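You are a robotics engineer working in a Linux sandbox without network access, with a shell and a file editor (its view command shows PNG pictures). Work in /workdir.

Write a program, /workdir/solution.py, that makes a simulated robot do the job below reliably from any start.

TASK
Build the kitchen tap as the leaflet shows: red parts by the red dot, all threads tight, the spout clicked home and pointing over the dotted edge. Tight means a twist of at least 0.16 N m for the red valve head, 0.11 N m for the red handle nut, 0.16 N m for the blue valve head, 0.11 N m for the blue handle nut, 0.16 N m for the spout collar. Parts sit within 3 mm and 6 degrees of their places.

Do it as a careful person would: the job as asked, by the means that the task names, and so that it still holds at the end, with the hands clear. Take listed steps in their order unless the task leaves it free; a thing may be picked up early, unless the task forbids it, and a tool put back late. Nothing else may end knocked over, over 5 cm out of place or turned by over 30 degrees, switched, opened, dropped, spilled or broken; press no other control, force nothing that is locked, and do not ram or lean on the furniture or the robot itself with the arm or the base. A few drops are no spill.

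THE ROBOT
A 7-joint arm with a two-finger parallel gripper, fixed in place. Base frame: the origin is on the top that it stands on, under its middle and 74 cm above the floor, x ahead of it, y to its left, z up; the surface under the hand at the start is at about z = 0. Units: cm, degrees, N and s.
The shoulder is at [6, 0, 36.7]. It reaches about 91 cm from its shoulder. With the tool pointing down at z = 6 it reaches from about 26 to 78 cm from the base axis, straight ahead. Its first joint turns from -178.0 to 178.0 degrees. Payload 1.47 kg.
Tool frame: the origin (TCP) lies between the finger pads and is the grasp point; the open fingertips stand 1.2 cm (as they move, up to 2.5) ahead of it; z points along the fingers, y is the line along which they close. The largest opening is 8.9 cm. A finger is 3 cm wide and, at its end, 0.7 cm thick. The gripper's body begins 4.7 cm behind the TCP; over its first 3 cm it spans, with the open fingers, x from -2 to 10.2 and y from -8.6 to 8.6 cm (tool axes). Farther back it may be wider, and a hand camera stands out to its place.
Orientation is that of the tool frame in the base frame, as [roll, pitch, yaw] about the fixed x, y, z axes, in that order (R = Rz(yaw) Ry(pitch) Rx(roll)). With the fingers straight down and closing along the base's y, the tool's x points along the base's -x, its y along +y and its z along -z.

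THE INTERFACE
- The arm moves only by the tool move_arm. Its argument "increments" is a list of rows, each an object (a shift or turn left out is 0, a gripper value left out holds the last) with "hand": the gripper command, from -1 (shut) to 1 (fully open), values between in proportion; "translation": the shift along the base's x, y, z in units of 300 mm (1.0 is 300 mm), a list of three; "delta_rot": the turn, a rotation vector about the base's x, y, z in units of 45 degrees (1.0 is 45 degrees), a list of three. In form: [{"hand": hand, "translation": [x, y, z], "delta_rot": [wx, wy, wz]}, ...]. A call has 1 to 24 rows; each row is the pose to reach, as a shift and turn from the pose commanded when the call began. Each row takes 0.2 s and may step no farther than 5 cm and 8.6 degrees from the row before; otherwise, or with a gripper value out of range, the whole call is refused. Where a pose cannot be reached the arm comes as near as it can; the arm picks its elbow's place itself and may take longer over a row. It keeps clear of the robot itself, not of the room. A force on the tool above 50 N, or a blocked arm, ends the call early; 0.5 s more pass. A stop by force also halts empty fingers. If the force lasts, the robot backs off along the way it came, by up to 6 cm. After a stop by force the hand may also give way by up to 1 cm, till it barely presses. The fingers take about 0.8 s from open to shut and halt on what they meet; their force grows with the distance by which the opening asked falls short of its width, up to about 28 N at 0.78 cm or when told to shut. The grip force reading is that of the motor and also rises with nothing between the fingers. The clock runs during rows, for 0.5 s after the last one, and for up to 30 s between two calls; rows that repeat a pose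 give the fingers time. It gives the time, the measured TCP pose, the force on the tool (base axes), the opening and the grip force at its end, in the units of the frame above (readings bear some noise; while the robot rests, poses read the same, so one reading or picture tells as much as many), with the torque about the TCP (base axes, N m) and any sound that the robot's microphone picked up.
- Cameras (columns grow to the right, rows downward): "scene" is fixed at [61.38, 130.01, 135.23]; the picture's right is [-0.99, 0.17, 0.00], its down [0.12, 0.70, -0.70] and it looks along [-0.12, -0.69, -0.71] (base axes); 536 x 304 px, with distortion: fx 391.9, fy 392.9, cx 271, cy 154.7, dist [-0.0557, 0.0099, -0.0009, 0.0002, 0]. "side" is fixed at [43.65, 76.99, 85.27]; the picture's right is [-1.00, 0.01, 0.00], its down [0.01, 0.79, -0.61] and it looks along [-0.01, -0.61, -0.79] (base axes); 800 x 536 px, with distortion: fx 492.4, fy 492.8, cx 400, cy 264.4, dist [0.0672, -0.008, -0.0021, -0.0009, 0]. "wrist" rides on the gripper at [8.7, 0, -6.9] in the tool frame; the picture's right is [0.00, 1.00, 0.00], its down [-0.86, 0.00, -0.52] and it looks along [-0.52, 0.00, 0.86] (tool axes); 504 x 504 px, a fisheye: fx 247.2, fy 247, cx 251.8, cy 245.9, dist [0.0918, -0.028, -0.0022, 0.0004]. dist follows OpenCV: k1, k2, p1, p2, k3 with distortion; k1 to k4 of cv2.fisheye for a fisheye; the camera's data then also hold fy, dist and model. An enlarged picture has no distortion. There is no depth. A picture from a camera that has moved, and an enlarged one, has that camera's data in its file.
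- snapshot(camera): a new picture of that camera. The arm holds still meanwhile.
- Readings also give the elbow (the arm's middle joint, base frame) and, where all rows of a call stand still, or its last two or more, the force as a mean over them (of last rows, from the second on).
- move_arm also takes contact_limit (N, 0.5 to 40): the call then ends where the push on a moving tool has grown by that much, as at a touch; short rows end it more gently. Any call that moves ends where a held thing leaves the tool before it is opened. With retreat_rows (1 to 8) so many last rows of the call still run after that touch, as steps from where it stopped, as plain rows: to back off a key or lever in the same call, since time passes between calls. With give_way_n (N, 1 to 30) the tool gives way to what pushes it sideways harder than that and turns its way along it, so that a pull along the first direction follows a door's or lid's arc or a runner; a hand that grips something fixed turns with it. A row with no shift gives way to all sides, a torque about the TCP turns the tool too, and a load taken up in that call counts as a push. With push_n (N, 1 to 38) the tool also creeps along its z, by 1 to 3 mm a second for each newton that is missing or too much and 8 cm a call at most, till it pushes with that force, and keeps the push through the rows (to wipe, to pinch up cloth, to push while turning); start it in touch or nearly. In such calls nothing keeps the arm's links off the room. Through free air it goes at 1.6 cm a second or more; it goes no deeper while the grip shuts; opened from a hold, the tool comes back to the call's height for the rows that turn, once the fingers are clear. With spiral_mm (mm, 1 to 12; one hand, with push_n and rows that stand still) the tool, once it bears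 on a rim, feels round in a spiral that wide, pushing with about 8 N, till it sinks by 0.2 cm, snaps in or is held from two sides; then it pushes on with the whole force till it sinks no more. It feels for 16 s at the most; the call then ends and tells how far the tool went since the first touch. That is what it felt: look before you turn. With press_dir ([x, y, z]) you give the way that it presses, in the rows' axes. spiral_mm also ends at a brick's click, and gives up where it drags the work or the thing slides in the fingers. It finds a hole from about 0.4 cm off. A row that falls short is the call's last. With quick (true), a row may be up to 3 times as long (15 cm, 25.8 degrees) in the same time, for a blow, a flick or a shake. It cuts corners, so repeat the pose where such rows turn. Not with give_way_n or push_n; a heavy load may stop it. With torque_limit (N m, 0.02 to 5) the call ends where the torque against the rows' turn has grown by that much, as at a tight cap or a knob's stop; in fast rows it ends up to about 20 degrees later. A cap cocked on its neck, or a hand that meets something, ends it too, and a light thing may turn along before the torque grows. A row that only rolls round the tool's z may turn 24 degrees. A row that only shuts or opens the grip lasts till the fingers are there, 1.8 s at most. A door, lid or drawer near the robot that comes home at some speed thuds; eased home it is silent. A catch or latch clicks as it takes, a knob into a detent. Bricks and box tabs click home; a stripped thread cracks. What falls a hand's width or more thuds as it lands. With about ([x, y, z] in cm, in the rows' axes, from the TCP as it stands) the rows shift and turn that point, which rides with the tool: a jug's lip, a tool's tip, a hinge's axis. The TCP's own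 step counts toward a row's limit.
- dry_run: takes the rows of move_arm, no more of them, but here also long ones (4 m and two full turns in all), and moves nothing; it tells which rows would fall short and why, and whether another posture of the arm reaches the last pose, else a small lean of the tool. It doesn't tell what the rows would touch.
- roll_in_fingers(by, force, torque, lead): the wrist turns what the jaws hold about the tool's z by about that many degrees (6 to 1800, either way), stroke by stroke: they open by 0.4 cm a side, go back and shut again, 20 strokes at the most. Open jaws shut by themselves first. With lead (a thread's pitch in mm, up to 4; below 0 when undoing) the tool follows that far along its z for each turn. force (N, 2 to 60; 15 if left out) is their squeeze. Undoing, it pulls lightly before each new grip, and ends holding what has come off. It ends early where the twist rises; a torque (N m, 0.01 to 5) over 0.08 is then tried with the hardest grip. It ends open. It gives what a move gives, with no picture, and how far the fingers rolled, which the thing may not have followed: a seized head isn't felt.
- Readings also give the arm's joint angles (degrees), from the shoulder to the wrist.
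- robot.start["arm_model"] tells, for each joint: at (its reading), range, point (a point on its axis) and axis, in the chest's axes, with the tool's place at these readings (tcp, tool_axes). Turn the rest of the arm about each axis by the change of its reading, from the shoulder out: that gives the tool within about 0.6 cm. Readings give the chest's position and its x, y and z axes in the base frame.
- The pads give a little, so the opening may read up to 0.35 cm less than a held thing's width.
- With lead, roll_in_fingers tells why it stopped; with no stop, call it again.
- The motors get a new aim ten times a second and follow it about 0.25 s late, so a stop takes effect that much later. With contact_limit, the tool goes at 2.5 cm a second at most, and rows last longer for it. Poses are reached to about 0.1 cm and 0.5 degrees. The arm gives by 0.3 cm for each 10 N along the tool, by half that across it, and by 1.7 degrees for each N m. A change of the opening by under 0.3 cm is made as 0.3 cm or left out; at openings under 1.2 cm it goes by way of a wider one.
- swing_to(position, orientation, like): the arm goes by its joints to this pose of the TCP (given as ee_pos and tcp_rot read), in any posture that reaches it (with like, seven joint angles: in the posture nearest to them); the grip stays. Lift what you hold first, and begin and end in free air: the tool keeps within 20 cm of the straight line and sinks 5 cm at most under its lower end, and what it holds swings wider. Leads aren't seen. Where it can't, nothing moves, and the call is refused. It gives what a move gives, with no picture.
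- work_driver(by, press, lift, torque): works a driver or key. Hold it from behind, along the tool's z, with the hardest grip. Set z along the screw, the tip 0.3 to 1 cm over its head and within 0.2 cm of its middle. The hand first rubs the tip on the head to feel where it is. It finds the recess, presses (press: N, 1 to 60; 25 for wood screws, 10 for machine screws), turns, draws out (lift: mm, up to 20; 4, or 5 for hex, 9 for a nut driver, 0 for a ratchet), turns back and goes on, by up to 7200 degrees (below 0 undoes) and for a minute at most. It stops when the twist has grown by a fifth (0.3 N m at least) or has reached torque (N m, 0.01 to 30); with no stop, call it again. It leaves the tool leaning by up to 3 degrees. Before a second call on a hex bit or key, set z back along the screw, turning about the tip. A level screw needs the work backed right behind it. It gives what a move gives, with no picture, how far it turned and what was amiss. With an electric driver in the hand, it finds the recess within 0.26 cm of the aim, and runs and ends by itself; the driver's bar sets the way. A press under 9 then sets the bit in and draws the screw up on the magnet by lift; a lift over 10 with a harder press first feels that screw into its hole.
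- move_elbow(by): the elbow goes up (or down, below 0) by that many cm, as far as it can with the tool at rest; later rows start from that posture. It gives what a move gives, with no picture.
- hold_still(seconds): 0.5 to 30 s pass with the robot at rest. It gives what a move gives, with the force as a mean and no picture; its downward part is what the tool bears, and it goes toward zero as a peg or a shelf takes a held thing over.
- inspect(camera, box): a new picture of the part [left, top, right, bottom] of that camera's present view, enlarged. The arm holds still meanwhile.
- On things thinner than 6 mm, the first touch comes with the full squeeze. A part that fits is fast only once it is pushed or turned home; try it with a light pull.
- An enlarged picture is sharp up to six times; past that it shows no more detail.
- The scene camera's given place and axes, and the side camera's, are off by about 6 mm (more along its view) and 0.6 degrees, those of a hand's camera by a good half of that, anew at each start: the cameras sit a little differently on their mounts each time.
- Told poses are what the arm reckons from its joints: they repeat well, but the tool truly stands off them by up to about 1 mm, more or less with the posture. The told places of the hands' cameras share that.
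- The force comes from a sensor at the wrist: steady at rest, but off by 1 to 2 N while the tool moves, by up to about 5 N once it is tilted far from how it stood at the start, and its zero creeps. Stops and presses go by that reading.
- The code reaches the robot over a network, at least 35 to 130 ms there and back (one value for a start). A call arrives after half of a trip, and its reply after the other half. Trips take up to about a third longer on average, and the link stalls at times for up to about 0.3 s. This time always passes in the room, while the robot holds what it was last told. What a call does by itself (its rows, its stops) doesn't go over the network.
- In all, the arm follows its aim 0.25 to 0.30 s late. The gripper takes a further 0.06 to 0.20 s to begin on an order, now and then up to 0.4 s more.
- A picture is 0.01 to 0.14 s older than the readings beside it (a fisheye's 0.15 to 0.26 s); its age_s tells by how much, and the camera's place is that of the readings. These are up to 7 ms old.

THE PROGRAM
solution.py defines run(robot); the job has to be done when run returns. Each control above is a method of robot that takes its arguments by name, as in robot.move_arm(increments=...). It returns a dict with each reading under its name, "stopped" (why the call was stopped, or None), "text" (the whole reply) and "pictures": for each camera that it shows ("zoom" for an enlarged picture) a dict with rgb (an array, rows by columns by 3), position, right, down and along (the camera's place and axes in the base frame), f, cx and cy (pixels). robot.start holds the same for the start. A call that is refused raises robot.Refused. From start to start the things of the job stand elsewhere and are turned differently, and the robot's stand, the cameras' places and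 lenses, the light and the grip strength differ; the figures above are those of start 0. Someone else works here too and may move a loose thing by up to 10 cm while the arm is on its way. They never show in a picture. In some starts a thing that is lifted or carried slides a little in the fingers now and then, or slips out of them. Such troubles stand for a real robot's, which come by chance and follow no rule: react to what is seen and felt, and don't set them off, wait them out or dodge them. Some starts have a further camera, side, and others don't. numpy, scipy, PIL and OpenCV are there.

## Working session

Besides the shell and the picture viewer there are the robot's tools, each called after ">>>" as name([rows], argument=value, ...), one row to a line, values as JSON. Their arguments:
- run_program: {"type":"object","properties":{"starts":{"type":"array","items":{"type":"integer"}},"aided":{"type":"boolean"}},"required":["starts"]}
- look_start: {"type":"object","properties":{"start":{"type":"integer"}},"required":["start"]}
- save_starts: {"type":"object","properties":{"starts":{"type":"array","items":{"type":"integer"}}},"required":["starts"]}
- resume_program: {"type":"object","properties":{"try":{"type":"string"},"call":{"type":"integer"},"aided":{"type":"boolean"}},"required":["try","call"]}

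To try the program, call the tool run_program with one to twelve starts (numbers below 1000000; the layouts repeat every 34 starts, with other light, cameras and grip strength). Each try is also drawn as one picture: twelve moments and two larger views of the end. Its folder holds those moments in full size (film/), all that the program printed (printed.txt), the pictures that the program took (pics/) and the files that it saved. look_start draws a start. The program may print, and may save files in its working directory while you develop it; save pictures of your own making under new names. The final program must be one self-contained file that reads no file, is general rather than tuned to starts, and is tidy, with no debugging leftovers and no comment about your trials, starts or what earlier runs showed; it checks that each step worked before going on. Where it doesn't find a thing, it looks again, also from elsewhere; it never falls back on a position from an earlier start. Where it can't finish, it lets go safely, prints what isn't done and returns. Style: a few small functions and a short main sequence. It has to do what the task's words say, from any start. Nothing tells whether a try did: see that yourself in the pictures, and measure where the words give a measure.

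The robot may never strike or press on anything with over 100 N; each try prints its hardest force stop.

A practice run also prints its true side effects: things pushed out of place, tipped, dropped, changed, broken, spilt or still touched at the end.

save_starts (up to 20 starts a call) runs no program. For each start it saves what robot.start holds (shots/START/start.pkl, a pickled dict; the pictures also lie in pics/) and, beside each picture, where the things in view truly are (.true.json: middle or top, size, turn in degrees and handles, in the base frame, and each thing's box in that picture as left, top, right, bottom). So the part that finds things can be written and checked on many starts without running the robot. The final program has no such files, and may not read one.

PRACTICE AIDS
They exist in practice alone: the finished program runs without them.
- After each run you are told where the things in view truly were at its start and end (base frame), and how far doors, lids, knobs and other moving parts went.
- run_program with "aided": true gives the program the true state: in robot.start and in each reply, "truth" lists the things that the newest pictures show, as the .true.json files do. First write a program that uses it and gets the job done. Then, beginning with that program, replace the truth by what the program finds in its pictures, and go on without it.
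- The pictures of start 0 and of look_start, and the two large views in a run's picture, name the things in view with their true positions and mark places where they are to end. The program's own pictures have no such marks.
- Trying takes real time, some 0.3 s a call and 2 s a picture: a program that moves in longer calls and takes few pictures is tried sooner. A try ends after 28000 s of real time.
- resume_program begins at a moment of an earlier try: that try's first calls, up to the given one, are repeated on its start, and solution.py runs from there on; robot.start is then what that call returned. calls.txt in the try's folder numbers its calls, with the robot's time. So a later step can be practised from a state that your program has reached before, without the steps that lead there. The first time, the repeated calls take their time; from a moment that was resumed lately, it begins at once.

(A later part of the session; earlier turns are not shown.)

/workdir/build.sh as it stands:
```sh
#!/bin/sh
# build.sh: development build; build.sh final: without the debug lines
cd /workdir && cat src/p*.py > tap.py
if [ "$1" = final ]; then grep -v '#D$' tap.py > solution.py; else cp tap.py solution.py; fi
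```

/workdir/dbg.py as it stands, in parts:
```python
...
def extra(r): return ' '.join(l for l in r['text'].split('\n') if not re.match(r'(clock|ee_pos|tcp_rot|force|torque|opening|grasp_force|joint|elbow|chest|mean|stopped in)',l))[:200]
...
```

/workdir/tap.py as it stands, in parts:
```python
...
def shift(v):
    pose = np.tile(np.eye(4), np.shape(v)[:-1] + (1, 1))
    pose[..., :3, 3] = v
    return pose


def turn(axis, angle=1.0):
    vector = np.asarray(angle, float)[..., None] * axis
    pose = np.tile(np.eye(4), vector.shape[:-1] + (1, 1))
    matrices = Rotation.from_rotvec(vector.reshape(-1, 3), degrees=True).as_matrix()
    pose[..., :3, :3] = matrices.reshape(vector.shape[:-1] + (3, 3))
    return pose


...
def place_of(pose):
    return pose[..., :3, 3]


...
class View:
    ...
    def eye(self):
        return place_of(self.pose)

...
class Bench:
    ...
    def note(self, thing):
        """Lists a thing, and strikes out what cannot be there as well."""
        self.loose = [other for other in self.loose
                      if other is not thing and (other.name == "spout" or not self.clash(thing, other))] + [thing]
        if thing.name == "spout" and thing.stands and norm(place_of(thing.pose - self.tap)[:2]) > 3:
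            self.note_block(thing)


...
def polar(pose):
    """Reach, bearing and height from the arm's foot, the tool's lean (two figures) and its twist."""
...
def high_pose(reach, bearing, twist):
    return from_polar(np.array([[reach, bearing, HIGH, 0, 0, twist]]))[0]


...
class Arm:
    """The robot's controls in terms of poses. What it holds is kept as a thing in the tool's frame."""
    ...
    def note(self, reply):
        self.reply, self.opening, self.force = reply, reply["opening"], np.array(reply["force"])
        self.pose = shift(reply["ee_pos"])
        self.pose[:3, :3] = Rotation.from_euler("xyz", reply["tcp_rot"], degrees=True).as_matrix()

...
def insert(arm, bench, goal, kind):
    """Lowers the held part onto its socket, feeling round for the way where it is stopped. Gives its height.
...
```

```bash
cd /workdir && cat src/p3* src/p4*
```

```text
# ---------------------------------------------------------------- seeing

BINS = 8
FAINT = 0.04


class View:
    """An enlarged wrist picture, with what the matching needs of it."""

    def __init__(self, picture, distance, mount, hand=()):
        self.told = shift(picture["position"])
        self.told[:3, :3] = np.array([picture["right"], picture["down"], picture["along"]]).T
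        self.pose, self.rgb = self.told @ mount, picture["rgb"]
        self.f, self.centre = picture["f"], np.array([picture["cx"], picture["cy"]])
        self.pixel, self.clear = distance / self.f, np.ones(self.rgb.shape[:2], np.uint8)
        for *centre, radius in hand:
            ring = carry(aligned(shift(centre), self.eye - centre) @ turn(Z, np.arange(0, 360, 30)), X[None] * radius)[:, 0]
            if local(self.pose, ring)[:, 2].min() > 1:
                cv2.fillConvexPoly(self.clear, np.int32(self.project(ring)), 0)

    @property
    def eye(self):
        return place_of(self.pose)

    def project(self, points):
        seen = local(self.pose, points)
        return seen[..., :2] / np.maximum(seen[..., 2:], 1e-3) * self.f + self.centre

    def shows(self, points, margin=2):
        """Which of the points lie in the picture, and not behind the hand."""
        pixels = self.project(points)
        inside = np.clip(pixels, margin, np.array(self.rgb.shape[1::-1]) - 1 - margin)
        return (inside == pixels).all(-1) & (self.clear[inside[..., 1].astype(int), inside[..., 0].astype(int)] > 0)

    def logs(self, zoom=1.0):
        small = cv2.resize(self.rgb, None, fx=zoom, fy=zoom, interpolation=cv2.INTER_AREA)
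        return np.log(blur(np.float32(small), 0.7 if self.pixel / zoom > 0.04 else 1.2) + 8)

    def packed_logs(self):
        return np.int16(self.logs() * 4096)

    def sample(self, points):
        pixels = np.float32(self.project(points))
        return cv2.remap(self.packed_logs, pixels, None, cv2.INTER_LINEAR, borderMode=cv2.BORDER_REPLICATE) / 4096

    def coarse(self):
        """The zoom of a coarse copy, and its maps: edges by direction, then the colours."""
        zoom = min(1.0, self.pixel / 0.07)
        logs = self.logs(zoom)
        down, right = np.gradient(logs, axis=(0, 1))
        slopes = [norm(right * np.cos(a) + down * np.sin(a)) for a in np.arange(BINS) * np.float32(np.pi / BINS)]
        maps = [saturate(slopes[k] - slopes[k - BINS // 2]) for k in range(BINS)]
        maps = [blur(cv2.dilate(m, np.ones((2, 2)), anchor=(0, 0)) + cv2.dilate(m, np.ones((2, 2))), 0.7) / 2
                for m in maps] + colours(logs)
        return zoom, np.uint8(np.array(maps) * 255)


def blur(image, width):
    return cv2.GaussianBlur(image, (0, 0), width)


def saturate(slope):
    slope = np.maximum(slope, 0)
    return slope / (slope + FAINT)


def colours(logs):
    """How much each pixel is brass (which may glare), red, blue or none of them."""
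    warm, yellow = logs[..., 0] - logs[..., 1], logs[..., 1] - logs[..., 2]
    brass, red, blue, glare = (np.clip(share, 0, 1) for share in (
        (yellow - 0.5 * warm - 0.33) / 0.2, (warm - 0.8 * yellow - 0.17) / 0.15, (-warm - yellow - 0.25) / 0.3,
        (logs[..., 1] - 5.3) / 0.15))
    return [np.maximum(brass, 0.8 * glare), red, blue, 1 - np.maximum(np.maximum(brass / 2, red), blue)]


def edges_in(view, shape, pose, span):
    """For the shape's outline at this pose: how far off the picture's edges lie, and how clear they are."""
    points, across, weights = shape.outline(local(pose, view.eye))
    points, across = carry(pose, points), across @ pose[:3, :3].T
    shown = view.shows(points, 4)
    points, across, weights = points[shown], across[shown], weights[shown]
    if len(points) == 0:
        return points, across, weights, weights, weights
    count = int(span / view.pixel) + 2
    steps = np.arange(-count, count + 1) * view.pixel
    lines = points[:, None] + across[:, None] * steps[:, None]
    along = np.cross(across, unit(view.eye - points))[:, None] * view.pixel
    before, after = view.sample(lines - along), view.sample(lines + along)
    slope = norm(np.gradient(before + after, axis=1)) / 2
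    clear = saturate(slope - norm(after - before) / 2)
    peak = (slope >= np.roll(slope, 1, 1)) & (slope >= np.roll(slope, -1, 1))
    best = (peak * clear * np.exp(-(steps / (span + view.pixel)) ** 2))[:, 1:-1].argmax(1) + 1
    rows = np.arange(len(best))
    low, top, high = slope[rows, best - 1], slope[rows, best], slope[rows, best + 1]
    offsets = steps[best] + view.pixel * np.clip((high - low) / (2 * (2 * top - low - high) + 1e-9), -1, 1)
    return points, across, weights, offsets, clear[rows, best] * peak[rows, best]


def fit(shape, pose, views, spans=(0.2, 0.12, 0.08, 0.05), slack=(2, 2, 2, 30, 30, 30), calibrate=False):
    """Moves the pose, by about its slack at most, till the outline lies on the pictures' edges.

    Gives the pose and how well it fits, from 0 to 1. To calibrate, the camera's mount is moved as well.
    """
    slack = np.array([*slack, *np.array([0.3, 0.3, 0.3, 0.4, 0.4, 0.4]) * (1 if calibrate else 1e-6)])
    stiffness, moved = np.diag((0.02 / slack) ** 2), np.zeros(12)
    for span in spans:
        rows = []
        for view in views:
            points, across, weights, offsets, clear = edges_in(view, shape, pose, span)
            swing, sway = (np.radians(np.cross(points - c, across)) for c in (place_of(pose), view.eye))
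            axes, noise = view.pose[:3, :3], np.hypot(span / 3, view.pixel / 2)
            rows.append(np.column_stack([across, swing, -across @ axes, -sway @ axes, offsets,
                                         weights * clear * (0.02 / noise) ** 2 * 10, np.full(len(clear), noise)]))
        rows = np.vstack(rows)
        effect, (offsets, weights, noise), step = rows[:, :12], rows[:, 12:].T, np.zeros(12)
        for _ in range(5):
            trust = effect.T * weights / (1 + ((offsets - effect @ step) / noise) ** 2)
            step = np.linalg.solve(trust @ effect + stiffness, trust @ offsets - stiffness @ moved)
        pose, moved = shift(step[:3]) @ turned(pose, step[3:6]), moved + step
        for view in views if calibrate else ():
            view.pose = view.pose @ shift(step[6:9]) @ turn(step[9:])
    return pose, mean_of_best([agreement(view, shape, pose) for view in views])


def agreement(view, shape, pose):
    """How well one picture bears out the shape at this pose: its edges in all directions, and its colours."""
    _, across, weights, offsets, clear = edges_in(view, shape, pose, 0.03)
    if weights.sum() < 1:
        return np.nan
    matched = weights * clear * np.exp(-(offsets / np.hypot(0.05, view.pixel)) ** 2)
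    across = unit(across @ view.pose[:3, :2])
    wanted = (across.T * weights) @ across + np.eye(2) * weights.sum() / 100
    edges = np.linalg.eigvals(np.linalg.solve(wanted, (across.T * matched) @ across)).real.min()
    spots, colour = shape.visible_spots(local(pose, view.eye))
    shown = view.shows(carry(pose, spots))
    if not shown.any():
        return edges
    shares = np.array(colours(view.sample(carry(pose, spots[shown])[None])[0]))
    return edges * (0.3 + 0.7 * min(shares[c, colour[shown] == c].mean() for c in set(colour[shown])))


def mean_of_best(scores):
    """The mean over the better views: in some of them something may be in the way."""
    scores = sorted((score for score in scores if not np.isnan(score)), reverse=True)
    return float(np.mean(scores[:np.clip(len(scores) - 1, 2, 3)])) if scores else 0.0


@functools.lru_cache(maxsize=4000)
def template(shape, polar, azimuth):
    """Twice twenty points of the outline, for two directions, and twelve coloured spots, as seen from this direction."""
    eye = axis_of(turn(Z, azimuth) @ turn(Y, max(polar, 2))) * 40
    points, across, weights = shape.outline(eye)
    sideways = (across @ turn(Z, azimuth)[:3, 1]) ** 2
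    chosen = np.hstack([np.searchsorted(np.cumsum(share), (np.arange(20) + 0.5) / 20 * share.sum())
                        for share in (weights * (0.02 + sideways), weights * (1.02 - sideways))])
    spots, colour = shape.visible_spots(eye)
    if len(spots) == 0:
        spots, colour = np.zeros((1, 3)), np.array([PLAIN])
    picked = np.linspace(0, len(spots) - 1, 12).round().astype(int)
    return np.vstack([points[chosen], spots[picked]]), across[chosen], colour[picked]


def coarse_scores(view, shape, poses, offsets):
    """How well each pose, shifted by each offset, lies on the picture's edges and colours."""
    toward = unit(np.einsum("nij,ni->nj", poses[:, :3, :3], view.eye - place_of(poses)))
    azimuth = heading(toward)
    if shape.round_about_z:
        poses, azimuth = poses @ turn(Z, azimuth), azimuth * 0
    keys = zip(np.round(angle_between(toward, Z) / 4) * 4, np.round(azimuth / 15) * 15)
    points, across, colour = (np.array(column) for column in zip(*(template(shape, *key) for key in keys)))
    points = carry(poses, points)
    pixels = view.project(points)
    across = view.project(points[:, :40] + 0.01 * across @ np.swapaxes(poses[:, :3, :3], 1, 2)) - pixels[:, :40]
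    layer = np.hstack([np.round(heading(across) / 180 * BINS).astype(int) % BINS, BINS + colour])
    zoom, maps = view.coarse
    middle = points.mean((0, 1))
    strides = [1, maps.shape[2]]
    slides = np.int32(np.round((view.project(middle + offsets) - view.project(middle)) * zoom) @ strides)
    cells = np.clip(np.round((pixels + 0.5) * zoom - 0.5), 0, np.array(maps.shape[:0:-1]) - 1) @ strides
    values = maps.take(np.int32(layer * maps[0].size + cells)[..., None] + slides, mode="clip")
    upright, level, tint = (part.sum(1, np.uint16) / (255 * part.shape[1]) for part in np.split(values, [20, 40], 1))
    return np.minimum(upright, level) * (0.3 + 0.7 * tint)


def search(shape, poses, offsets, views, count=3):
    """The few best of the poses, each at its best offset, with their coarse scores."""
    found = []
    for portion in np.array_split(poses, len(poses) // 300 + 1):
        scores = np.sort([coarse_scores(view, shape, portion, offsets) for view in views], 0)
        scores = scores[int(len(views) > 2):].mean(0)
        found += zip(shift(offsets[scores.argmax(1)]) @ portion, scores.max(1))
    return sorted(found, key=lambda result: -result[1])[:count]


# ---------------------------------------------------------------- finding things

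MAP_CELL, MAP_SIZE = 0.25, 560
ON_TABLE = (2, 2, 0.001, 0.001, 0.001, 5)


def top_view(view, image, frame):
    """The picture as a map of the frame's x-y plane, and which cells of the map it shows."""
    plane = inverse(view.pose) @ frame @ shift(-FLAT * MAP_CELL * MAP_SIZE / 2)
    lens = np.array([[view.f, 0, view.centre[0]], [0, view.f, view.centre[1]], [0, 0, 1]])
    matrix = lens @ (plane[:3, [0, 1, 3]] * [MAP_CELL, MAP_CELL, 1])
    image, shown = (cv2.warpPerspective(source, matrix, (MAP_SIZE, MAP_SIZE), flags=cv2.WARP_INVERSE_MAP | 1)
                    for source in (image, cv2.erode(np.float32(view.clear), np.ones((9, 9)))))
    cells = np.arange(MAP_SIZE)
    ahead = matrix[2, 0] * cells + matrix[2, 1] * cells[:, None] + matrix[2, 2] > 0
    return image, (shown > 0.99) & ahead


def mosaic(views, measure, frame):
    """The mean of a measure of the pictures, as a map; nearer views count for more."""
    total, count = np.zeros((2, MAP_SIZE, MAP_SIZE), np.float32)
    for view in views:
        image, shown = top_view(view, measure(view), frame)
        total, count = total + image * shown / view.pixel, count + shown / view.pixel
    return np.float32(total / np.maximum(count, 1e-6))


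def peaks(values, apart, count, least=0.0):
    """The places of a map's highest peaks."""
    size = 2 * int(apart / MAP_CELL) + 1
    rows, columns = np.nonzero((values == cv2.dilate(values, np.ones((size, size)))) & (values > least))
    best = np.argsort(-values[rows, columns])[:count]
    return np.column_stack([(np.column_stack([columns[best], rows[best]]) - MAP_SIZE / 2) * MAP_CELL, best * 0])


def cell_of(place):
    return tuple(np.clip(np.round(place[..., 1::-1] / MAP_CELL + MAP_SIZE / 2), 0, MAP_SIZE - 1).astype(int).T)


def table_cells(step):
    """Places all over the part of the table where things may lie, in the tap's frame."""
    return grid(np.arange(-56, 56, step), np.arange(-24, 44, step), [0])


def tints(view):
    logs = view.logs()
    return logs[..., 0] - logs[..., 1], logs[..., 1] - logs[..., 2]


def darker_wood(view):
    warm, yellow = tints(view)
    return np.clip((warm - 0.7 * yellow + 0.06) / 0.16, 0, 1) * np.clip(warm / 0.1 - 1, 0, 1)


def paper(view):
    warm, yellow = tints(view)
    return np.clip((0.6 - abs(warm + yellow)) / 0.4, 0, 1.3) * np.clip(view.logs()[..., 1] - 3.5, 0, 1)


def blue_cloth(view):
    return colours(view.logs())[BLUE]


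def unrest(view):
    """High where edges run in all directions, which wood grain and shadows do not."""
    down, right = np.gradient(np.log(blur(np.float32(view.rgb), 0.1 / view.pixel) + 50), axis=(0, 1))
    xx, yy, xy = ((a * b).sum(-1) for a, b in ((right, right), (down, down), (right, down)))
    scale = 1 / (xx + yy + (0.7 * view.pixel) ** 2)
    xx, yy, xy = (blur(product * scale, 0.8 / view.pixel) for product in (xx, yy, xy))
    return np.sqrt(np.maximum(xx + yy - np.hypot(xx - yy, 2 * xy), 0))


def tap_in(view):
    """The body's pose by its red and its blue dot, and how well it fits."""
    frame = shift([*view.eye[:2], DECK])
    logs, shown = top_view(view, view.logs(), frame)
    warm, yellow = logs[..., 0] - logs[..., 1], logs[..., 1] - logs[..., 2]
    shown = cv2.erode(np.uint8(shown), np.ones((9, 9)))
    reds, blues = (peaks((blur(tint, 1.5) - blur(tint, 5)) * shown, 2, 12, 0.01) + [*view.eye[:2], 0]
                   for tint in (warm - 0.5 * yellow, -warm - yellow))
    results = [(None, 0)]
    for red, blue in itertools.product(reds, blues):
        if abs(norm(red - blue) - 2 * DOT[0]) < 1.2:
            pose = shift((red + blue) / 2) @ turn(Z, heading(red - blue)) @ shift(-Y * DOT[1])
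            pose, score = fit(SHAPES["deck"], pose, [view], (0.8, 0.4, 0.2), ON_TABLE)
            results.append((pose, score * view.shows(carry(pose, SHAPES["deck"].edges[:, :3])).mean()))
    return max(results, key=lambda result: result[1])


def patches(values, frame, half, count):
    """Poses of the rectangles of this half size that stand out most from what lies before and beside them."""
    cells = grid(*[np.arange(-120, 121) * MAP_CELL] * 2, [0]).reshape(241, 241, 3).swapaxes(0, 1)
    best, spins = np.zeros((2, MAP_SIZE, MAP_SIZE), np.float32)
    for spin in range(-30, 31, 2):
        own = local(turn(Z, spin), cells)[..., :2]
        beyond = (abs(own) - half).max(-1)
        inner, outer = (beyond < 0) & (beyond > -2.5), (beyond > 0) & (beyond < 2.5) & (own[..., 1] > -half[1])
        score = cv2.filter2D(values, -1, np.float32(inner / inner.sum() - outer / outer.sum()))
< truncated lines 297-363 >
...()[:, :3]) == 0).any()


def spout_in(views, boards):
    """The spout, standing in its block on one of the boards."""
    stems = []
    for board, offset in itertools.product(boards, grid(*[np.arange(-12, 13, 3)] * 2, [-SHAPES["spout"].foot])):
        pose = board @ shift(offset)
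        near = views_of(place_of(pose) + np.outer([-9, -4, 1, 6], Z), views, 4)
        stems += [(*search(SHAPES["stem"], pose[None], disc(2.1, 0.15), near, 1)[0], near)] if len(near) > 1 else []
    found = [spout_at(place_of(pose), 0.75, near) for pose, _, near in sorted(stems, key=lambda stem: -stem[1])[:16]]
    return max(found, key=lambda thing: thing.score, default=None)


def spout_at(place, reach, views):
    """The spout, standing with its bow at about this place; its weight makes it lean a little towards its outlet."""
    spin, lean = grid(np.arange(0, 360, 3), [0, 2]).T
    found = search(SHAPES["spout"], shift(place) @ turn(Z, spin) @ turn(Y, lean), disc(reach, 0.15), views, 2)
    fits = [fit(SHAPES["spout"], pose, views, (0.5, 0.3, 0.15, 0.08, 0.05), (1, 1, 0.1, 2, 2, 10)) for pose, _ in found]
    return Thing("spout", *max(fits, key=lambda result: result[1]))


def streaks(view):
    """High where the picture is full of fine edges, as along a chrome tube."""
    slope = norm(norm(np.stack(np.gradient(view.logs(), axis=(0, 1)), -1)))
    return np.float32(saturate(slope * 0.02 / view.pixel))


def spout_guesses(views, frame):
    """The few likeliest poses of the spout on its side in the frame's x-y plane, by its shape in a map."""
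    values, found, guesses = mosaic(views, streaks, frame), [], []
    cells = grid(*[np.arange(-70, 71) * MAP_CELL] * 2, [0]).reshape(141, 141, 3).swapaxes(0, 1)
    on_table = np.zeros_like(values)
    on_table[cell_of(table_cells(MAP_CELL) * 0.85)] = 1
    for face, bearing in itertools.product((90, -90), range(0, 360, 6)):
        pose = turn(Z, bearing) @ turn(X, face) @ shift(-X * 5)
        apart = distances(Thing("spout", pose).obstacles(), cells)
        on, beside = apart == 0, (apart > 0.6) & (apart < 2)
        scores = cv2.filter2D(values, -1, np.float32(on / on.sum() - beside / beside.sum())) * on_table
        found += [(scores[cell_of(place)], frame @ shift(place) @ pose) for place in peaks(scores, 10, 2)]
    for _, pose in sorted(found, key=lambda result: -result[0]):
        if len(guesses) < 5 and all(norm(carry(pose - other, SPOUT_MARKS)).max() > 3.5 for other in guesses):
            guesses.append(pose)
    return guesses


def spout_lying(bench, views):
    """The spout, fallen on its side or propped up on something."""
    near = [(pose, views_of(carry(pose, SPOUT_MARKS), views))
            for height in (1.5, 3, 5) for pose in spout_guesses(views, bench.tap @ shift(Z * height))]
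    found = [spout_near(bench, pose, some, 1) for pose, some in near if len(some) > 1]
    return max(found, key=lambda thing: thing.score, default=None)


def spout_near(bench, pose, views, doubt):
    """The spout, resting on what is under it about as given; the doubt is 1 if its tilt is unknown."""
    middle, shape, tube = shift([3, 0, -2]), SHAPES["bare spout"], place_of(on_axis("spout", np.arange(0.5, 31, 2)))
    fits = [(pose, 0)]
    for share in (doubt, doubt / 2, doubt / 4):
        spins = grid(*[np.linspace(-1, 1, count) * most for count, most in ((13, 24), (5, 6), (9, 24))])
        poses = fits[0][0] @ middle @ turn(spins * share) @ inverse(middle)
        points = carry(poses, tube).reshape(-1, 3)
        sunk = (bench.floor_heights(points) + 0.85 - points[:, 2]).reshape(len(poses), -1).max(1)
        fits += [fit(shape, guess, views, (0.25, 0.15, 0.08, 0.05), (0.5, 0.5, 0.04, 0.5, 0.5, 3))
                 for guess, _ in search(shape, shift(np.outer(sunk, Z)) @ poses, disc(0.3 + 1.3 * share, 0.15), views, 5)]
        fits.sort(key=lambda result: -result[1])
    return Thing("spout", *fits[0])


def spout_in_hand(view, pose):
    """How the spout has swung between the fingers, by the two thin dark seals at its foot, and how clear they are."""
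    swing, sway = grid(np.arange(-12, 12, 0.1), np.arange(-2.4, 2.5, 0.15)).T
    pivot = shift(Z * 1.5)
    poses = pivot @ turn(unit(np.cross(Y, axis_of(pose))), sway) @ turn(Y, swing) @ inverse(pivot) @ pose
    arc = turn(Z, heading(local(pose, view.eye)) + np.arange(-60, 61, 6))[:, :3, 0] * 0.85
    lower, between, upper, over = (view.sample(carry(poses, arc + Z * (LOWER_SEAL + 0.3 * k))).mean(-1) for k in range(4))
    scores = np.minimum(saturate(np.minimum(between, over) - upper).mean(-1), saturate(between - lower).mean(-1))
    return poses[scores.argmax()], scores.max()


STAND = [box(shift([-0.5, 4.25, 8.5]), (13.7, 17.45, 1.5)), box(shift([-0.5, 4.25, 5]), (13.2, 13, 5)),
         cylinder(shift(X * 6), 7, 10, 40), cylinder(shift([-10, 17, 0]), 5, 10, 100)]


class Bench:
    """What is known of the table: the tap, the fixtures round it, and the parts."""

    def __init__(self, tap):
        self.tap, self.boards, self.rails = tap, [], []
        self.holder, self.block = None, None  # how the spout stands in its block, and the block
        self.loose, self.doubtful, self.fitted = [], [], []
        self.strays = set()  # the names of parts that may have fallen, and may lean anywhere
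        self.floors = [box(tap @ shift([0, 1.14, DECK / 2]), (13.5, 6, DECK / 2))]
        self.fixtures, self.surveys, self.put_down = list(STAND), 0, []
        for side in (BLUE_SIDE, MIDDLE, RED_SIDE):
            self.fixtures += [cylinder(self.socket(side), 1.45, DECK, 7), cylinder(self.socket(side), 1.15, 7, MOUTH)]

    def socket(self, side):
        return self.tap @ shift(X * side * SOCKET_PITCH)

    def seat(self, name, side):
        return self.socket(side) @ shift(Z * (KINDS[name].seat - SHAPES[name].foot)) @ turn(Z, 90)

    def obstacles(self, without=None):
        things = [thing for thing in self.loose + self.fitted if thing is not without]
        return self.floors + self.rails + self.fixtures + obstacles_of(things)

    def wanted(self):
        """How many of each part are not yet on the tap."""
        if any(t.pose[2, 3] < 0 for t in self.fitted): return collections.Counter([n for n, _ in LEAFLET[len(self.fitted):]] + [t.name for t in self.fitted if t.pose[2, 3] < 0])  #D
        return collections.Counter(name for name, _ in LEAFLET[len(self.fitted):])

    def floor_heights(self, points):
        heights = np.zeros(len(points))
        for pose, half, _ in self.floors + self.rails:
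            over = (abs(local(pose, points)) < half)[:, :2].all(1)
            heights[over] = np.maximum(heights[over], pose[2, 3] + half[2])
        return heights

    def restings(self, name, place):
        """The poses that a part may have over this place."""
        kind, floors = KINDS[name], set(self.floor_heights(place + disc(3.5, 0.5)).round(1))
        floors |= {2.0} if BOARD[2] in floors and not self.rails else set()
        poses = [resting(name, floors, kind.tilts)]
        if name in self.strays:
            perches = {floor + rise for floor in floors for rise in (0, 0.6, 1.2)}
            poses += [resting(name, perches, range(0, 90 if name == "gasket" else 181, 15))]
            if any(norm((place - place_of(self.socket(side)))[:2]) < 2.5 for side in SIDES):
                poses += [resting(name, np.arange(kind.seat, kind.entry + 0.4, 0.4), (0, 12, 24, 36))]
        return shift(place * FLAT) @ np.concatenate(poses)

    def clash(self, thing, other):
        """Whether two things cannot both be there; a stray may lean on another part or hang over it."""
        apart = norm(place_of(thing.pose - other.pose))
        twins = thing.kind is other.kind and apart < 0.7 * thing.kind.bulk[0][0]
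        if apart > 7 or twins:
            return twins
        strays = [(a, b) for a, b in ((thing, other), (other, thing)) if a.name in self.strays and a not in self.fitted]
        if strays:
            return all(pierces(a, b.obstacles()) for a, b in strays)
        return overlaps(thing, other.obstacles()) or overlaps(other, thing.obstacles())

    def has_room(self, thing):
        collides = pierces if thing.name in self.strays else overlaps
        return not (collides(thing, self.fixtures) or any(self.clash(thing, other) for other in self.fitted))

    def recognise(self, place, views, reach=2.2):
        """Which of the missing parts may lie at about this place."""
        guesses = []
        for name in sorted(self.wanted().keys() - {"spout"}):
            found = search(SHAPES[name], self.restings(name, place), disc(reach, 0.16), views, 40 if name in self.strays else 2)
            guesses += itertools.islice(filter(self.has_room, (Thing(name, *guess) for guess in found)), 2)
        things = []
        for guess in sorted(guesses, key=lambda guess: -evidence(guess, 0.3))[:4]:
            if guess.score > 0.42:
                thing = Thing(guess.name, *refine(SHAPES[guess.name], guess.pose, views, 0.5, 8))
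                things += [thing] if abs(lowest_of(thing) - lowest_of(guess)) < 0.6 and self.has_room(thing) else []
        return things

    def add_fixtures(self, views):
        """Finds the boards and the leaflet; tells whether all are there."""
        level = self.tap @ shift(Z * BOARD[2])
        boards = [fit(SHAPES["board"], pose, views, (0.4, 0.2, 0.1), ON_TABLE)[0]
                  for pose in patches(mosaic(views, darker_wood, level), level, BOARD[:2], 2)]
        feet = [foot for foot in patches(mosaic(views, paper, self.tap), self.tap, (21, 1.25), 5)
                if local(self.tap, place_of(foot))[1] < 0]
        sheets = [fit(SHAPES["leaflet"], foot @ shift(Y * 1.25), views, (1, 0.5, 0.25, 0.1), ON_TABLE) for foot in feet]
        say('sheets', [(place_of(inverse(self.tap) @ p)[:2], round(s, 2)) for p, s in sheets])  #D
        sheet, score = max(sheets, key=lambda result: result[1], default=(None, 0))
        if score < 0.18 or len(boards) < 2:
            return False
        wall = self.tap @ shift([0, local(self.tap, place_of(sheet))[1] - 30, 50])
        self.boards = boards
        self.floors += [box(board @ shift(-Z * BOARD[2] / 2), BOARD * [1, 1, 0.5], 1.5) for board in boards]
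        self.fixtures += [box(sheet @ LEAFLET_LEAN @ shift([0, -1, 15]), (21.5, 1.5, 15.5)), box(wall, (100, 10, 50)),
                          box(sheet @ shift([0, -10, 2]), (21.5, 8, 2)), box(sheet @ shift([0, -14, 8]), (21.5, 4, 8))]
        return True

    def add_spout(self, views):
        """Finds the spout in its block or, if it may have fallen, in its socket or on its side."""
        seat = place_of(self.seat("spout", MIDDLE))
        near = views_of(seat + np.outer([-4, 1, 6], Z), views, 4)
        searches = [(0.3, lambda: spout_in(views, self.boards)),
                    (0.3, lambda: spout_at(seat, 0.3, near) if len(near) > 1 else None),
                    (0.25, lambda: spout_lying(self, views))]
        for least, look in searches[:3 if "spout" in self.strays else 1]:
            spout = look()
            say('spout', spout and spout.score)  #D
            if spout and spout.score > least:
                self.note(spout)
                return True
        return False

    def note_block(self, spout):
        foot = carry(spout.pose, Z[None] * -11.8)[0]
        frame = shift(foot * FLAT) @ turn(Z, heading(spout.pose[:3, 0]))
        self.fixtures = [fixture for fixture in self.fixtures if fixture is not self.block]
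        self.holder, self.block = shift(Z * (foot[2] + 11.8)) @ frame, box(frame @ shift(Z * 3), (2.3, 2.3, 1.7))
        self.fixtures.append(self.block)

    def named(self, name):
        return [thing for thing in self.loose if thing.name == name]

    def find_rails(self):
        """Gaskets that lie above a board lie on a rail along it."""
        rails = []
        for board in self.boards:
            places = [local(board, place_of(thing.pose)) for thing in self.named("gasket")]
            across = [place[1] for place in places if (abs(place[:2]) < BOARD[:2]).all() and place[2] > 0.5]
            rails += [box(board @ shift([0, np.median(across), 0.4]), (11.7, 0.55, 0.4))] if across else []
        return rails

    def restless_places(self, views):
        """Places where something may lie, the likeliest first; a stray may also lie on the tap."""
        level = self.tap @ shift(Z * 1.5)
        interest = mosaic(views, unrest, level) * (blur(mosaic(views, blue_cloth, level), 10) < 0.25)
        cells = table_cells(0.5)
        places = carry(level, cells[np.argsort(-interest[cell_of(cells)])[:len(cells) // 2]])
        places = places[(distances(self.fixtures, places) > 0.7) & (distances(self.fixtures, places + Z * 6) > 0)]
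        deck = carry(self.tap, grid(np.arange(-12, 13, 3), [-3, 0, 3, 6], [DECK]))
        return np.vstack([deck, places]) if self.strays & self.wanted().keys() else places

    def list_parts(self, views):
        """Works through the restless places till all parts are surely found."""
        places, guesses, sure = self.restless_places(views), [], []
        spout, on_deck = self.named("spout"), (places[:, 2] > 3).sum()
        for count in range(-on_deck, 80):
            if len(places) == 0 or (len(sure) == self.wanted().total() and count > 2 * len(sure) + 4):
                break
            near = views_of(places[0] + disc(2.5, 2.5), views)
            guesses += self.recognise(places[0], near) if len(near) > 1 else []
            self.loose = spout + self.likeliest(guesses)
            sure = [thing for thing in self.loose if evidence(thing) > 0.24]
            places = places[(norm(places - places[0]) > 2.3) & (distances(obstacles_of(sure), places) > 0.8)]
        self.rails = self.rails or self.find_rails()
        self.doubtful = [guess for guess in sorted(guesses, key=lambda guess: -evidence(guess))
                         if evidence(guess) > 0.05 and not any(self.clash(guess, thing) for thing in sure)]
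        say('places', count, [(t.name, local(self.tap, place_of(t.pose)).round(1).tolist(), int(tilt_of(t.pose)), round(t.score, 2)) for t in self.loose])  #D

    def likeliest(self, guesses):
        """The best of the guesses that go together, no more of a kind than the leaflet has."""
        wanted, chosen = self.wanted(), []
        for guess in sorted(guesses, key=lambda guess: -evidence(guess)):
            if wanted[guess.name] > 0 and evidence(guess) > 0.1 and not any(self.clash(guess, other) for other in chosen):
                wanted[guess.name] -= 1
                chosen.append(guess)
        return chosen

    def note(self, thing):
        """Lists a thing, and strikes out what cannot be there as well."""
        self.loose = [other for other in self.loose
                      if other is not thing and (other.name == "spout" or not self.clash(thing, other))] + [thing]
        if thing.name == "spout" and thing.stands and norm(place_of(thing.pose - self.tap)[:2]) > 3:
            self.note_block(thing)
```

```bash
cd /workdir && cat dbg.py dev.py ed.py lg.sh; ./lg.sh 022_start56 220 | tail -40; echo; ./lg.sh 022_start67 220 | tail -40
```

```text
"development logging; lines that use it are stripped from the final program"
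import re,os,sys,time,pickle,numpy as np,cv2
np.set_printoptions(precision=2,suppress=True,linewidth=250,legacy='1.25')
LIVE='/runs/' in os.getcwd(); T0=time.time(); clock=[0]; count=[0]
LIMIT=[float(v) for v in open('/workdir/limit.txt').read().split()]; troubles=[0]
def say(*x):
    x=[round(float(v),2) if isinstance(v,(float,np.floating)) else v for v in x]
    if LIVE:
        with open('log.txt','a') as f: print(*x,file=f)
        if x[0]=='TROUBLE': troubles[0]+=1
        if time.time()-T0>LIMIT[0] or troubles[0]>=LIMIT[1]: raise RuntimeError('dev limit')
    elif os.environ.get('SAY'): print(*x)
def extra(r): return ' '.join(l for l in r['text'].split('\n') if not re.match(r'(clock|ee_pos|tcp_rot|force|torque|opening|grasp_force|joint|elbow|chest|mean|stopped in)',l))[:200]
def draw(view,shape,pose,size=300):
    im=(255*(view.rgb[...,::-1]/255.)**.8).astype(np.uint8); k=size/im.shape[1]; im=cv2.resize(im,(size,size),interpolation=cv2.INTER_AREA)
    p=shape.outline((view.eye-pose[:3,3])@pose[:3,:3])[0]
    for u in (view.project(p[::3]@pose[:3,:3].T+pose[:3,3])+.5)*k-.5:
        if abs(u).max()<3000: cv2.circle(im,(int(u[0]*16),int(u[1]*16)),9,(0,255,0),-1,cv2.LINE_AA,4)
    return im
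def keep(views,thing,tag=''):
    if not LIVE: return
    SH=sys._getframe(1).f_globals['SHAPES']; os.makedirs('k',exist_ok=True)
    for v in views:
        im=draw(v,SH[thing.name],thing.pose); cv2.putText(im,f'{count[0]} {tag} {thing.name} {thing.score:.2f}',(2,12),0,.45,(0,0,255)); cv2.imwrite(f'k/{count[0]:03d}.jpg',im)
        pickle.dump(dict(name=thing.name,pose=thing.pose,tag=tag,v=dict(pose=v.pose,f=v.f,centre=v.centre,pixel=v.pixel,jpg=cv2.imencode('.png',v.rgb)[1],clear=np.packbits(v.clear))),open(f'k/{count[0]:03d}.pkl','wb')); count[0]+=1
    say('   [k',count[0]-1,']')
def keep_views(views,bench):
    if LIVE: pickle.dump((bench.tap,[dict(pose=v.pose,f=v.f,centre=v.centre,pixel=v.pixel,jpg=cv2.imencode('.png',v.rgb)[1],clear=np.packbits(v.clear)) for v in views]),open(f'survey{bench.surveys}.pkl','wb'))
def state(arm,bench,tag):
    "what a resumed run needs"
    say('==',tag,'clock',arm.reply['clock'],'real',int(time.time()-T0))
    if LIVE:
        os.makedirs('st',exist_ok=True); d=dict(bench.__dict__); d.pop('guesses',0)
        for k in('loose','fitted','doubtful'): d[k]=[t.__dict__ for t in d[k]]
        pickle.dump(dict(bench=d,mount=arm.mount,aim=arm.aim,asked=arm.asked,clock=arm.reply['clock']),open(f"st/{arm.reply['clock']:07.1f}.pkl",'wb'))
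"resuming a development run from a saved state"
import os,glob,pickle,re,numpy as np
def add_picture(robot):
    if robot.start['clock']>0.5:
        pics=robot.snapshot(camera='wrist')['pictures']; r=dict(robot.start); r['pictures']=pics; robot.start=r
def resume(arm,G):
    clock=arm.robot.start['clock']
    if clock<0.5: return None
    start=re.search(r'start(\d+)',os.getcwd()).group(1)
    files=sorted(glob.glob(f'/workdir/runs/*_start{start}/st/{clock:07.1f}.pkl'))
    d=pickle.load(open(files[-1],'rb'))
    arm.mount,arm.aim,arm.asked=d['mount'],d['aim'],d['asked']
    b=G['Bench'](d['bench']['tap']); b.__dict__.update(d['bench'])
    for k in('loose','fitted','doubtful'): setattr(b,k,[G['Thing'](**t) for t in d['bench'].get(k,[])])
    return b
def skip(k):
    import json
    start=re.search(r'start(\d+)',os.getcwd()).group(1)
    return k in json.load(open('/workdir/skip.json')).get(start,[])
def dry(k):
    import json
    start=re.search(r'start(\d+)',os.getcwd()).group(1)
    return k in json.load(open('/workdir/skip.json')).get('dry'+start,[])
def drops(arm,bench,G):
    "practice of the recovery: lets go of chosen parts on the way"
    import json
    from dbg import say
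    start=re.search(r'start(\d+)',os.getcwd()).group(1)
    todo=json.load(open('/workdir/skip.json')).get('drop'+start,[]); rng=np.random.default_rng(int(start)); follow=arm.follow
    def f(poses,**k):
        todo_k=[t for t in todo if t[0]==len(bench.fitted)]
        if arm.held and todo_k and len(poses)>7 and not k and np.linalg.norm(poses[-1][:2,3]-arm.aim[:2,3])>5:
            todo.remove(todo_k[0]); d=np.linalg.norm(poses[:,:2,3]-poses[-1][:2,3],axis=1); n=int(np.argmin(abs(d-todo_k[0][1])))
            follow(poses[:n+1]); todo_k[0][1]<2.5 and follow([G['shift'](G['turn'](G['Z'],rng.uniform(0,360))[:3,0]*todo_k[0][1])@arm.aim]*3); a=arm.asked; say('DROP',arm.held.name,G['local'](bench.tap,(arm.pose@arm.held.pose)[:3,3]))
            arm.asked=arm.held.kind.width+1; follow([arm.aim]); arm.asked=a; follow([arm.aim]*4); arm.settle()
            return False
        return follow(poses,**k)
    arm.follow=f
def go_on(arm,bench,G):
    from dbg import state
    drops(arm,bench,G)
    try:
        for name, side in G['LEAFLET'][len(bench.fitted):]:
            state(arm, bench, f'{name} {side}')
            if skip(len(bench.fitted)): bench.fitted.append(G['Thing'](name, G['shift'](-G['Z'] * 50))); continue
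            G['fit_part'](arm, bench, name, side); bench.fitted.append(G['Thing'](name, bench.seat(name, side)))
        state(arm, bench, 'aim')
        if bench.fitted[-1].pose[2,3]>0: G['aim_spout'](arm,bench)
        state(arm, bench, 'end')
    except RuntimeError as e: return print(e)
    print('BUILT'); G['withdraw'](arm,bench)
def edit(f,*pairs):
    import glob
    p=glob.glob('/workdir/src/'+f+'*')[0]; s=open(p).read()
    for a,b in pairs:
        assert a in s,(f,a)
        s=s.replace(a,b)
    open(p,'w').write(s)
def between(f,a,b,new):
    import glob
    p=glob.glob('/workdir/src/'+f+'*')[0]; s=open(p).read(); i=s.index(a); j=s.index(b,i) if b else len(s)
    open(p,'w').write(s[:i]+new+s[j:])
#!/bin/sh
# compact view of a log
grep -v "^      \|\[k \|^places" runs/$1/log.txt | sed -e 's/array(//g; s/\])/]/g; s/  */ /g; s/\[ /[/g; s/ \]/]/g; s/ ,/,/g; s/\b0\.\([0-9]\)/.\1/g; s/-0\.\([],  ]\)/0\1/g' -e "s/'//g" | cut -c1-${2:-200}
 in hand ([-.05, -.07, .06], [0, 0, 0.], .49) ([-.18, -.06, .29], [0., 3., 0.], .51) 
 socket seen [-.02 -.01 0.] .45
 peck [0. 0.] height 7.21 off [.04 .01] F [-2.2 -1.7 6.5]
 felt gasket 7.09 off [-.05 -.01] open 2.67
== collar 0 clock 586.9 real 915
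 examined collar [-44.19 11.25 1.68] [(collar, .63, 23, .03), (collar, .63, 23, .03), (blue nut, .2, 169, .37), (red nut, .2, 169, .37)]
 last look [20.81 -14.15 1.61] moved [.01 0. -.05] .56 .58 hold [0 0. 1.71] tool [20.97 -45.04 3.19 16.39 16.78 -27.78] False
 gripped 3.67 28.2 off [.01 .01 .08] F [.4 .1 .5]
 in hand ([.05, -.04, -.07], [0, 0, 0], .67) ([.07, -.04, -.08], [0, 0, 0.], .67) 
 set down [0 .08 .07] at [-26.7 .6 2.2] .28
 examined collar [-26.7 .6 2.2] [(collar, .62, 0, .12), (collar, .22, 13, .24), (shroud, .24, 19, 2.74), (shroud, .15, 27, 2.4)]
 bedded .75 [-.01 -.01 0] .62 .61
 last look [31.37 3.29 2.16] moved [.01 .02 .01] .63 .63 hold [0. 0. 1.71] tool [25.58 7.37 3.87 .4 -.17 -7.34] True
 gripped 3.67 27.4 off [.01 .05 0.] F [0. -.3 .1]
 in hand ([.04, -.1, -.05], [0, 0, 0], .62) ([.06, -.1, -.06], [-1., 0, 0.], .62) 
 peck [0. 0.] height 8.2 off [-.03 .03] F [-3.3 -2.1 9.2]
 rolled -.57 5.47 [-.2 .1 0.] [-4.0, 152.1] fingers rolled: 1050.0 strokes: 7
 rolled -.69 5.53 [-.2 .1 0.] [3.6, 12.3] fingers rolled: 271.0 strokes: 4 stopped: the twist at the wrist rose to the torque asked for
 felt collar 7.39 off [.02 -.03] open .0
== blue head -1 clock 799.6 real 1183
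 examined blue head [18.45 6.86 2.26] [(blue head, .5, 107, .03), (blue head, .45, 107, .04), (shroud, .14, 90, 1.96)]
 last look [25.28 48.45 2.26] moved [0 -.01 -.02] .49 .49 hold [-1.81 0. -1.06] tool [52.54 68.06 4.31 -11.09 -44.58 -17.8] False
 gripped 3.2 28.0 off [.02 -.04 .04] F [0. 1.7 .2]
 dry [85.0, 49.5, -7.8, 136.1, 18.8, -48.5, 13.9] [54. 71. 6. -46. -16. 109.] row 19, 20, 21, 22, 23, 24 (row 19: joint 7 at its end (1 is at the shoulder); short by .2 cm and 7.0 degrees; another posture of the arm reac
 dry [85.0, 49.5, -7.8, 136.1, 18.8, -48.5, 13.9] [54. 71. 38. 0 0 90.] row 14, 15, 16, 17, 18, 19, 20, 21, 22, 23, 24 (row 14: joint 6, 7 at its end (1 is at the shoulder); short by .1 cm and 3.0 degrees; another postur
 dry [85.0, 49.5, -7.8, 136.1, 18.8, -48.5, 13.9] [54. 71. 38. 0 0 90.] row 16, 17, 18, 19, 20, 21, 22, 23, 24 (row 16: joint 6, 7 at its end (1 is at the shoulder); short by .1 cm and 3.0 degrees; another posture of the
 swing from [97.7, -6.7, -6.6, 147.1, 89.6, -26.2, -58.7]
 swing from [97.7, -6.7, -6.6, 147.1, 89.6, -26.2, -58.7]
 swing from [97.7, -6.7, -6.6, 147.1, 89.6, -26.2, -58.7]
 dry [97.7, -6.7, -6.6, 147.1, 89.6, -26.2, -58.7] [54. 71. 38. 0 0 90.] row 15, 16, 17, 18, 19, 20, 21, 22, 23, 24 (row 15: joint 6, 7 at its end (1 is at the shoulder); short by .4 cm and 5.0 degrees; another posture o
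 dry [97.7, -6.7, -6.6, 147.1, 89.6, -26.2, -58.7] [54. 71. 38. 0 0 90.] row 16, 17, 18, 19, 20, 21, 22, 23, 24 (row 16: joint 1, 7 at its end (1 is at the shoulder); short by .3 cm and 7.0 degrees; another posture of th
TROUBLE the arm did not get above the table [97.7, -6.7, -6.6, 147.1, 89.6, -26.2, -58.7]
 dry [97.7, -6.7, -6.6, 147.1, 89.6, -26.2, -58.7] [54. 71. 4. -46. -16. 109.] row 19, 20, 21, 22, 23, 24 (row 19: joint 7 at its end (1 is at the shoulder); short by 1.3 cm and 8.0 degrees; another posture of the arm re
 dry [97.7, -6.7, -6.6, 147.1, 89.6, -26.2, -58.7] [54. 74. 4. -48. 12. 76.] row 16, 17, 18, 19, 20, 21, 22, 23, 24 (row 16: joint 6, 7 at its end (1 is at the shoulder); short by 1.1 cm and 6.0 degrees; another posture 
 dry [97.7, -6.7, -6.6, 147.1, 89.6, -26.2, -58.7] [54. 74. 4. -48. 12. 76.] row 21, 22, 23, 24 (row 21: joint 6, 7 at its end (1 is at the shoulder); short by .9 cm and 7.0 degrees; another posture of the arm reaches th
 dry [97.7, -6.7, -6.6, 147.1, 89.6, -26.2, -58.7] [54. 71. 4. -46. -16. 109.] row 19, 20, 21, 22, 23, 24 (row 19: joint 7 at its end (1 is at the shoulder); short by 1.3 cm and 8.0 degrees; another posture of the arm re
 dry [97.7, -6.7, -6.6, 147.1, 89.6, -26.2, -58.7] [54. 74. 4. -48. 12. 76.] row 16, 17, 18, 19, 20, 21, 22, 23, 24 (row 16: joint 6, 7 at its end (1 is at the shoulder); short by 1.1 cm and 6.0 degrees; another posture 
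 dry [97.7, -6.7, -6.6, 147.1, 89.6, -26.2, -58.7] [54. 74. 4. -48. 12. 76.] row 21, 22, 23, 24 (row 21: joint 6, 7 at its end (1 is at the shoulder); short by .9 cm and 7.0 degrees; another posture of the arm reaches th
 swing from [12.0, -30.3, 47.3, 126.3, 22.3, 76.3, -20.1]
 swung to [68.9, -19.0, .5, 127.3, .5, 71.6, -.4] None

== gasket 1 clock 534.1 real 855
 examined gasket [22.17 15.27 2.14] [(gasket, .45, 5, .14), (red nut, .22, 173, 1.06), (red nut, .25, 171, .69)]
 bedded 5.94 [-.02 -.01 .08] .45 .51
 last look [17. 37.17 2.1] moved [.01 0. -.01] .63 .61 hold [0 0. 2.19] tool [38.8 73.51 4.29 .06 .87 1.33] True
 gripped 2.91 18.0 off [-.06 .01 -.19] F [-.1 -.1 .3]
 in hand ([0, .02, 0], [0, 0, 0.], .54) ([-.07, .02, .2], [-1., 4., 0.], .5) 
 socket seen [-.01 .02 0] .49
 peck [0. 0.] height 7.25 off [.03 .01] F [-.5 -1.8 7.8]
 felt gasket 7.11 off [-.02 -.02] open 2.67
== collar 0 clock 585.6 real 920
 examined collar [-44.73 4.68 .94] [(collar, .62, 0, .05), (collar, .25, 178, .36), (handle, .16, 5, .63), (handle, .15, 14, .66)]
 bedded .73 [0 -.01 0] .62 .62
 last look [27.52 -29.75 .95] moved [-.01 .01 -.03] .56 .57 hold [0. .02 2.03] tool [36.71 -54.12 2.97 17.75 24.61 -35.82] False
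 gripped 3.69 27.9 off [-.03 .01 -.02] F [-.3 .3 .1]
 in hand ([.03, .01, -.02], [0., 0, 0], .6) ([.04, .01, -.03], [0., 0, 0], .6) 
 set down [-.01 -.05 .01] at [-35.8 15.76 2.14] .12
 examined collar [-35.8 15.76 2.14] [(collar, .61, 0, .06), (shroud, .15, 13, 1.35), (shroud, .16, 23, 1.34)]
 bedded .65 [0. .01 -.01] .61 .61
 last look [16.45 -20.76 2.14] moved [.01 0. -.02] .57 .63 hold [0. 0. 1.71] tool [23.24 -63.26 3.85 -.18 -.06 3.23] True
 gripped 3.63 28.1 off [-.07 .01 .06] F [-.9 .3 .3]
 dry [-62.3, 11.5, 3.6, 173.4, 13.3, -4.9, -11.8] [30. 30. 12. 0 0. 0.] row 21, 22, 23, 24 (row 21: the arm would meet the robots body; short by 3.5 cm and .0 degrees; another posture of the arm reaches the last pose)
 dry [-62.3, 11.5, 3.6, 173.4, 13.3, -4.9, -11.8] [30. 30. 12. 0 0. 0.] row 20 (row 20: the arm would meet the robots body; short by 7.6 cm and .0 degrees; another posture of the arm reaches the last pose)
 swing from [-65.2, -80.4, 48.5, 130.2, 53.0, 113.1, -56.8]
 dry [-65.2, -80.4, 48.5, 130.2, 53.0, 113.1, -56.8] [30. 30. 12. 0 0. 0.] row 6, 7, 8, 9 (row 6: the arm would meet the robots body; short by 3.7 cm and .0 degrees; another posture of the arm reaches the last pose)
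 dry [-65.2, -80.4, 48.5, 130.2, 53.0, 113.1, -56.8] [30. 30. 12. 0 0. 0.] row 11, 12, 13, 14, 15 (row 11: the arm would meet the robots body; short by 1.9 cm and .0 degrees; another posture of the arm reaches the last p
TROUBLE the arm did not get there [-65.2, -80.4, 48.5, 130.2, 53.0, 113.1, -56.8]
 dry [-65.2, -80.4, 48.5, 130.2, 53.0, 113.1, -56.8] [46. 57. 4. 0 0. -1.] row 9, 10, 11, 12, 13, 14, 15, 16, 17 (row 9: the arm would meet the robots body; short by 2.4 cm and 2.0 degrees; another posture of the arm rea
 dry [-65.2, -80.4, 48.5, 130.2, 53.0, 113.1, -56.8] [46. 57. 4. 0 0. -1.] row 10, 11, 12, 13, 14, 15, 16, 17, 18, 19, 20, 21, 22 (row 10: the arm would meet the robots body; short by 2.6 cm and 2.0 degrees; another post
 dry [-65.2, -80.4, 48.5, 130.2, 53.0, 113.1, -56.8] [46. 57. 4. 0 0 14.] row 9, 10, 11, 12, 13, 14, 15, 16, 17 (row 9: the arm would meet the robots body; short by 2.5 cm and 3.0 degrees; another posture of the arm reac
 dry [-65.2, -80.4, 48.5, 130.2, 53.0, 113.1, -56.8] [46. 57. 4. 0 0 14.] row 10, 11, 12, 13, 14, 15, 16, 17, 18, 19, 20, 21, 22 (row 10: the arm would meet the robots body; short by 2.7 cm and 4.0 degrees; another postu
 dry [-65.2, -80.4, 48.5, 130.2, 53.0, 113.1, -56.8] [46. 57. 4. 0 0. -16.] row 9, 10, 11, 12, 13, 14, 15, 16, 17 (row 9: the arm would meet the robots body; short by 2.7 cm and 1.0 degrees; another posture of the arm re
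 dry [-65.2, -80.4, 48.5, 130.2, 53.0, 113.1, -56.8] [46. 57. 4. 0 0. -16.] row 10, 11, 12, 13, 14, 15, 16, 17, 18, 19, 20, 21, 22 (row 10: the arm would meet the robots body; short by 2.8 cm and 1.0 degrees; another pos
 dry [-65.2, -80.4, 48.5, 130.2, 53.0, 113.1, -56.8] [46. 57. 4. 0 0. -1.] row 9, 10, 11, 12, 13, 14, 15, 16, 17 (row 9: the arm would meet the robots body; short by 2.4 cm and 2.0 degrees; another posture of the arm rea
 dry [-65.2, -80.4, 48.5, 130.2, 53.0, 113.1, -56.8] [46. 57. 4. 0 0. -1.] row 10, 11, 12, 13, 14, 15, 16, 17, 18, 19, 20, 21, 22 (row 10: the arm would meet the robots body; short by 2.6 cm and 2.0 degrees; another post
 dry [-65.2, -80.4, 48.5, 130.2, 53.0, 113.1, -56.8] [46. 57. 4. 0 0 14.] row 9, 10, 11, 12, 13, 14, 15, 16, 17 (row 9: the arm would meet the robots body; short by 2.5 cm and 3.0 degrees; another posture of the arm reac
 dry [-65.2, -80.4, 48.5, 130.2, 53.0, 113.1, -56.8] [46. 57. 4. 0 0 14.] row 10, 11, 12, 13, 14, 15, 16, 17, 18, 19, 20, 21, 22 (row 10: the arm would meet the robots body; short by 2.7 cm and 4.0 degrees; another postu
 dry [-65.2, -80.4, 48.5, 130.2, 53.0, 113.1, -56.8] [46. 57. 4. 0 0. -16.] row 9, 10, 11, 12, 13, 14, 15, 16, 17 (row 9: the arm would meet the robots body; short by 2.7 cm and 1.0 degrees; another posture of the arm re
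 dry [-65.2, -80.4, 48.5, 130.2, 53.0, 113.1, -56.8] [46. 57. 4. 0 0. -16.] row 10, 11, 12, 13, 14, 15, 16, 17, 18, 19, 20, 21, 22 (row 10: the arm would meet the robots body; short by 2.8 cm and 1.0 degrees; another pos
 swing from [-74.1, -79.7, 53.4, 120.6, 60.4, 114.5, -54.5]
 swung to [29.2, -18.9, .6, 127.3, .2, 71.6, .0] None
```

```bash
cd /workdir && cp -r src src_bak8 && cat > e9.py <<'EOF'
import sys; sys.path.insert(0,'/workdir')
from tap import *
import tap
np.set_printoptions(precision=1,suppress=True,linewidth=200)
def fk(model,chest,q):
    T=np.eye(4)
    for at,p,a,v in zip(model['at'],model['point'],model['axis'],q):
        T=T@shift(np.array(p))@turn(np.array(a),v-at)@shift(-np.array(p))
    tool=shift(np.array(model['tcp'])); tool[:3,:3]=np.array(model['tool_axes']).T
    return chest@T@tool
def run(robot):
    m=robot.start['arm_model']; print(m); print({k:v for k,v in robot.start.items() if 'chest' in k})
    chest=shift(np.array(robot.start['chest position'])); chest[:3,:3]=np.array(robot.start['chest axes']).T
    arm=Arm(robot)
    print('fk',fk(m,chest,robot.start['joint angles'])-arm.pose)
    def sw(pose,like,tag=''):
        c=arm.reply['clock']
        try:
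            arm.note(robot.swing_to(position=place_of(pose).tolist(),orientation=Rotation.from_matrix(pose[:3,:3]).as_euler('xyz',True).tolist(),like=[float(v) for v in like])); arm.aim=arm.pose
            print(tag,'ok',np.array(like),'->',arm.reply['joint angles'],round(arm.reply['clock']-c,1),arm.reply['stopped'],'err',place_of(arm.pose-pose).round(2),extra(arm.reply)); return True
        except robot.Refused as e: print(tag,'REFUSED',np.array(like),str(e)[:400]); return False
    def hops(q,step=30):
        q0=np.array(arm.reply['joint angles']); n=int(abs(q-q0).max()/step)+1
        for k in range(1,n+1):
            qk=q0+(q-q0)*k/n; P=fk(m,chest,qk)
            if P[2,3]<25: print('low',P[:3,3])
            sw(P,qk,'  hop')
    home=np.array([0,-19,0,127,0,72,0.])
    for q,targets in (([97.7,-6.7,-6.6,147.1,89.6,-26.2,-58.7],[(54,71,90),(45,80,0),(45,71,0)]),([-65.2,-80.4,48.5,130.2,53,113.1,-56.8],[(32,30,0)])):
        q=np.array(q); hops(home); print('to',fk(m,chest,q)[:3,3],polar(fk(m,chest,q))); hops(q,50)
        for r,b,t in targets:
            if sw(high_pose(r,b,t),[b,-10,0,120,0,70,-t],'try'): hops(q,50)
        h=home.copy(); h[0]=polar(arm.pose)[1]; hops(h)
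EOF
cp e9.py solution.py; ./build.sh; cp e9.py solution.py
```

```text
(no output)
```

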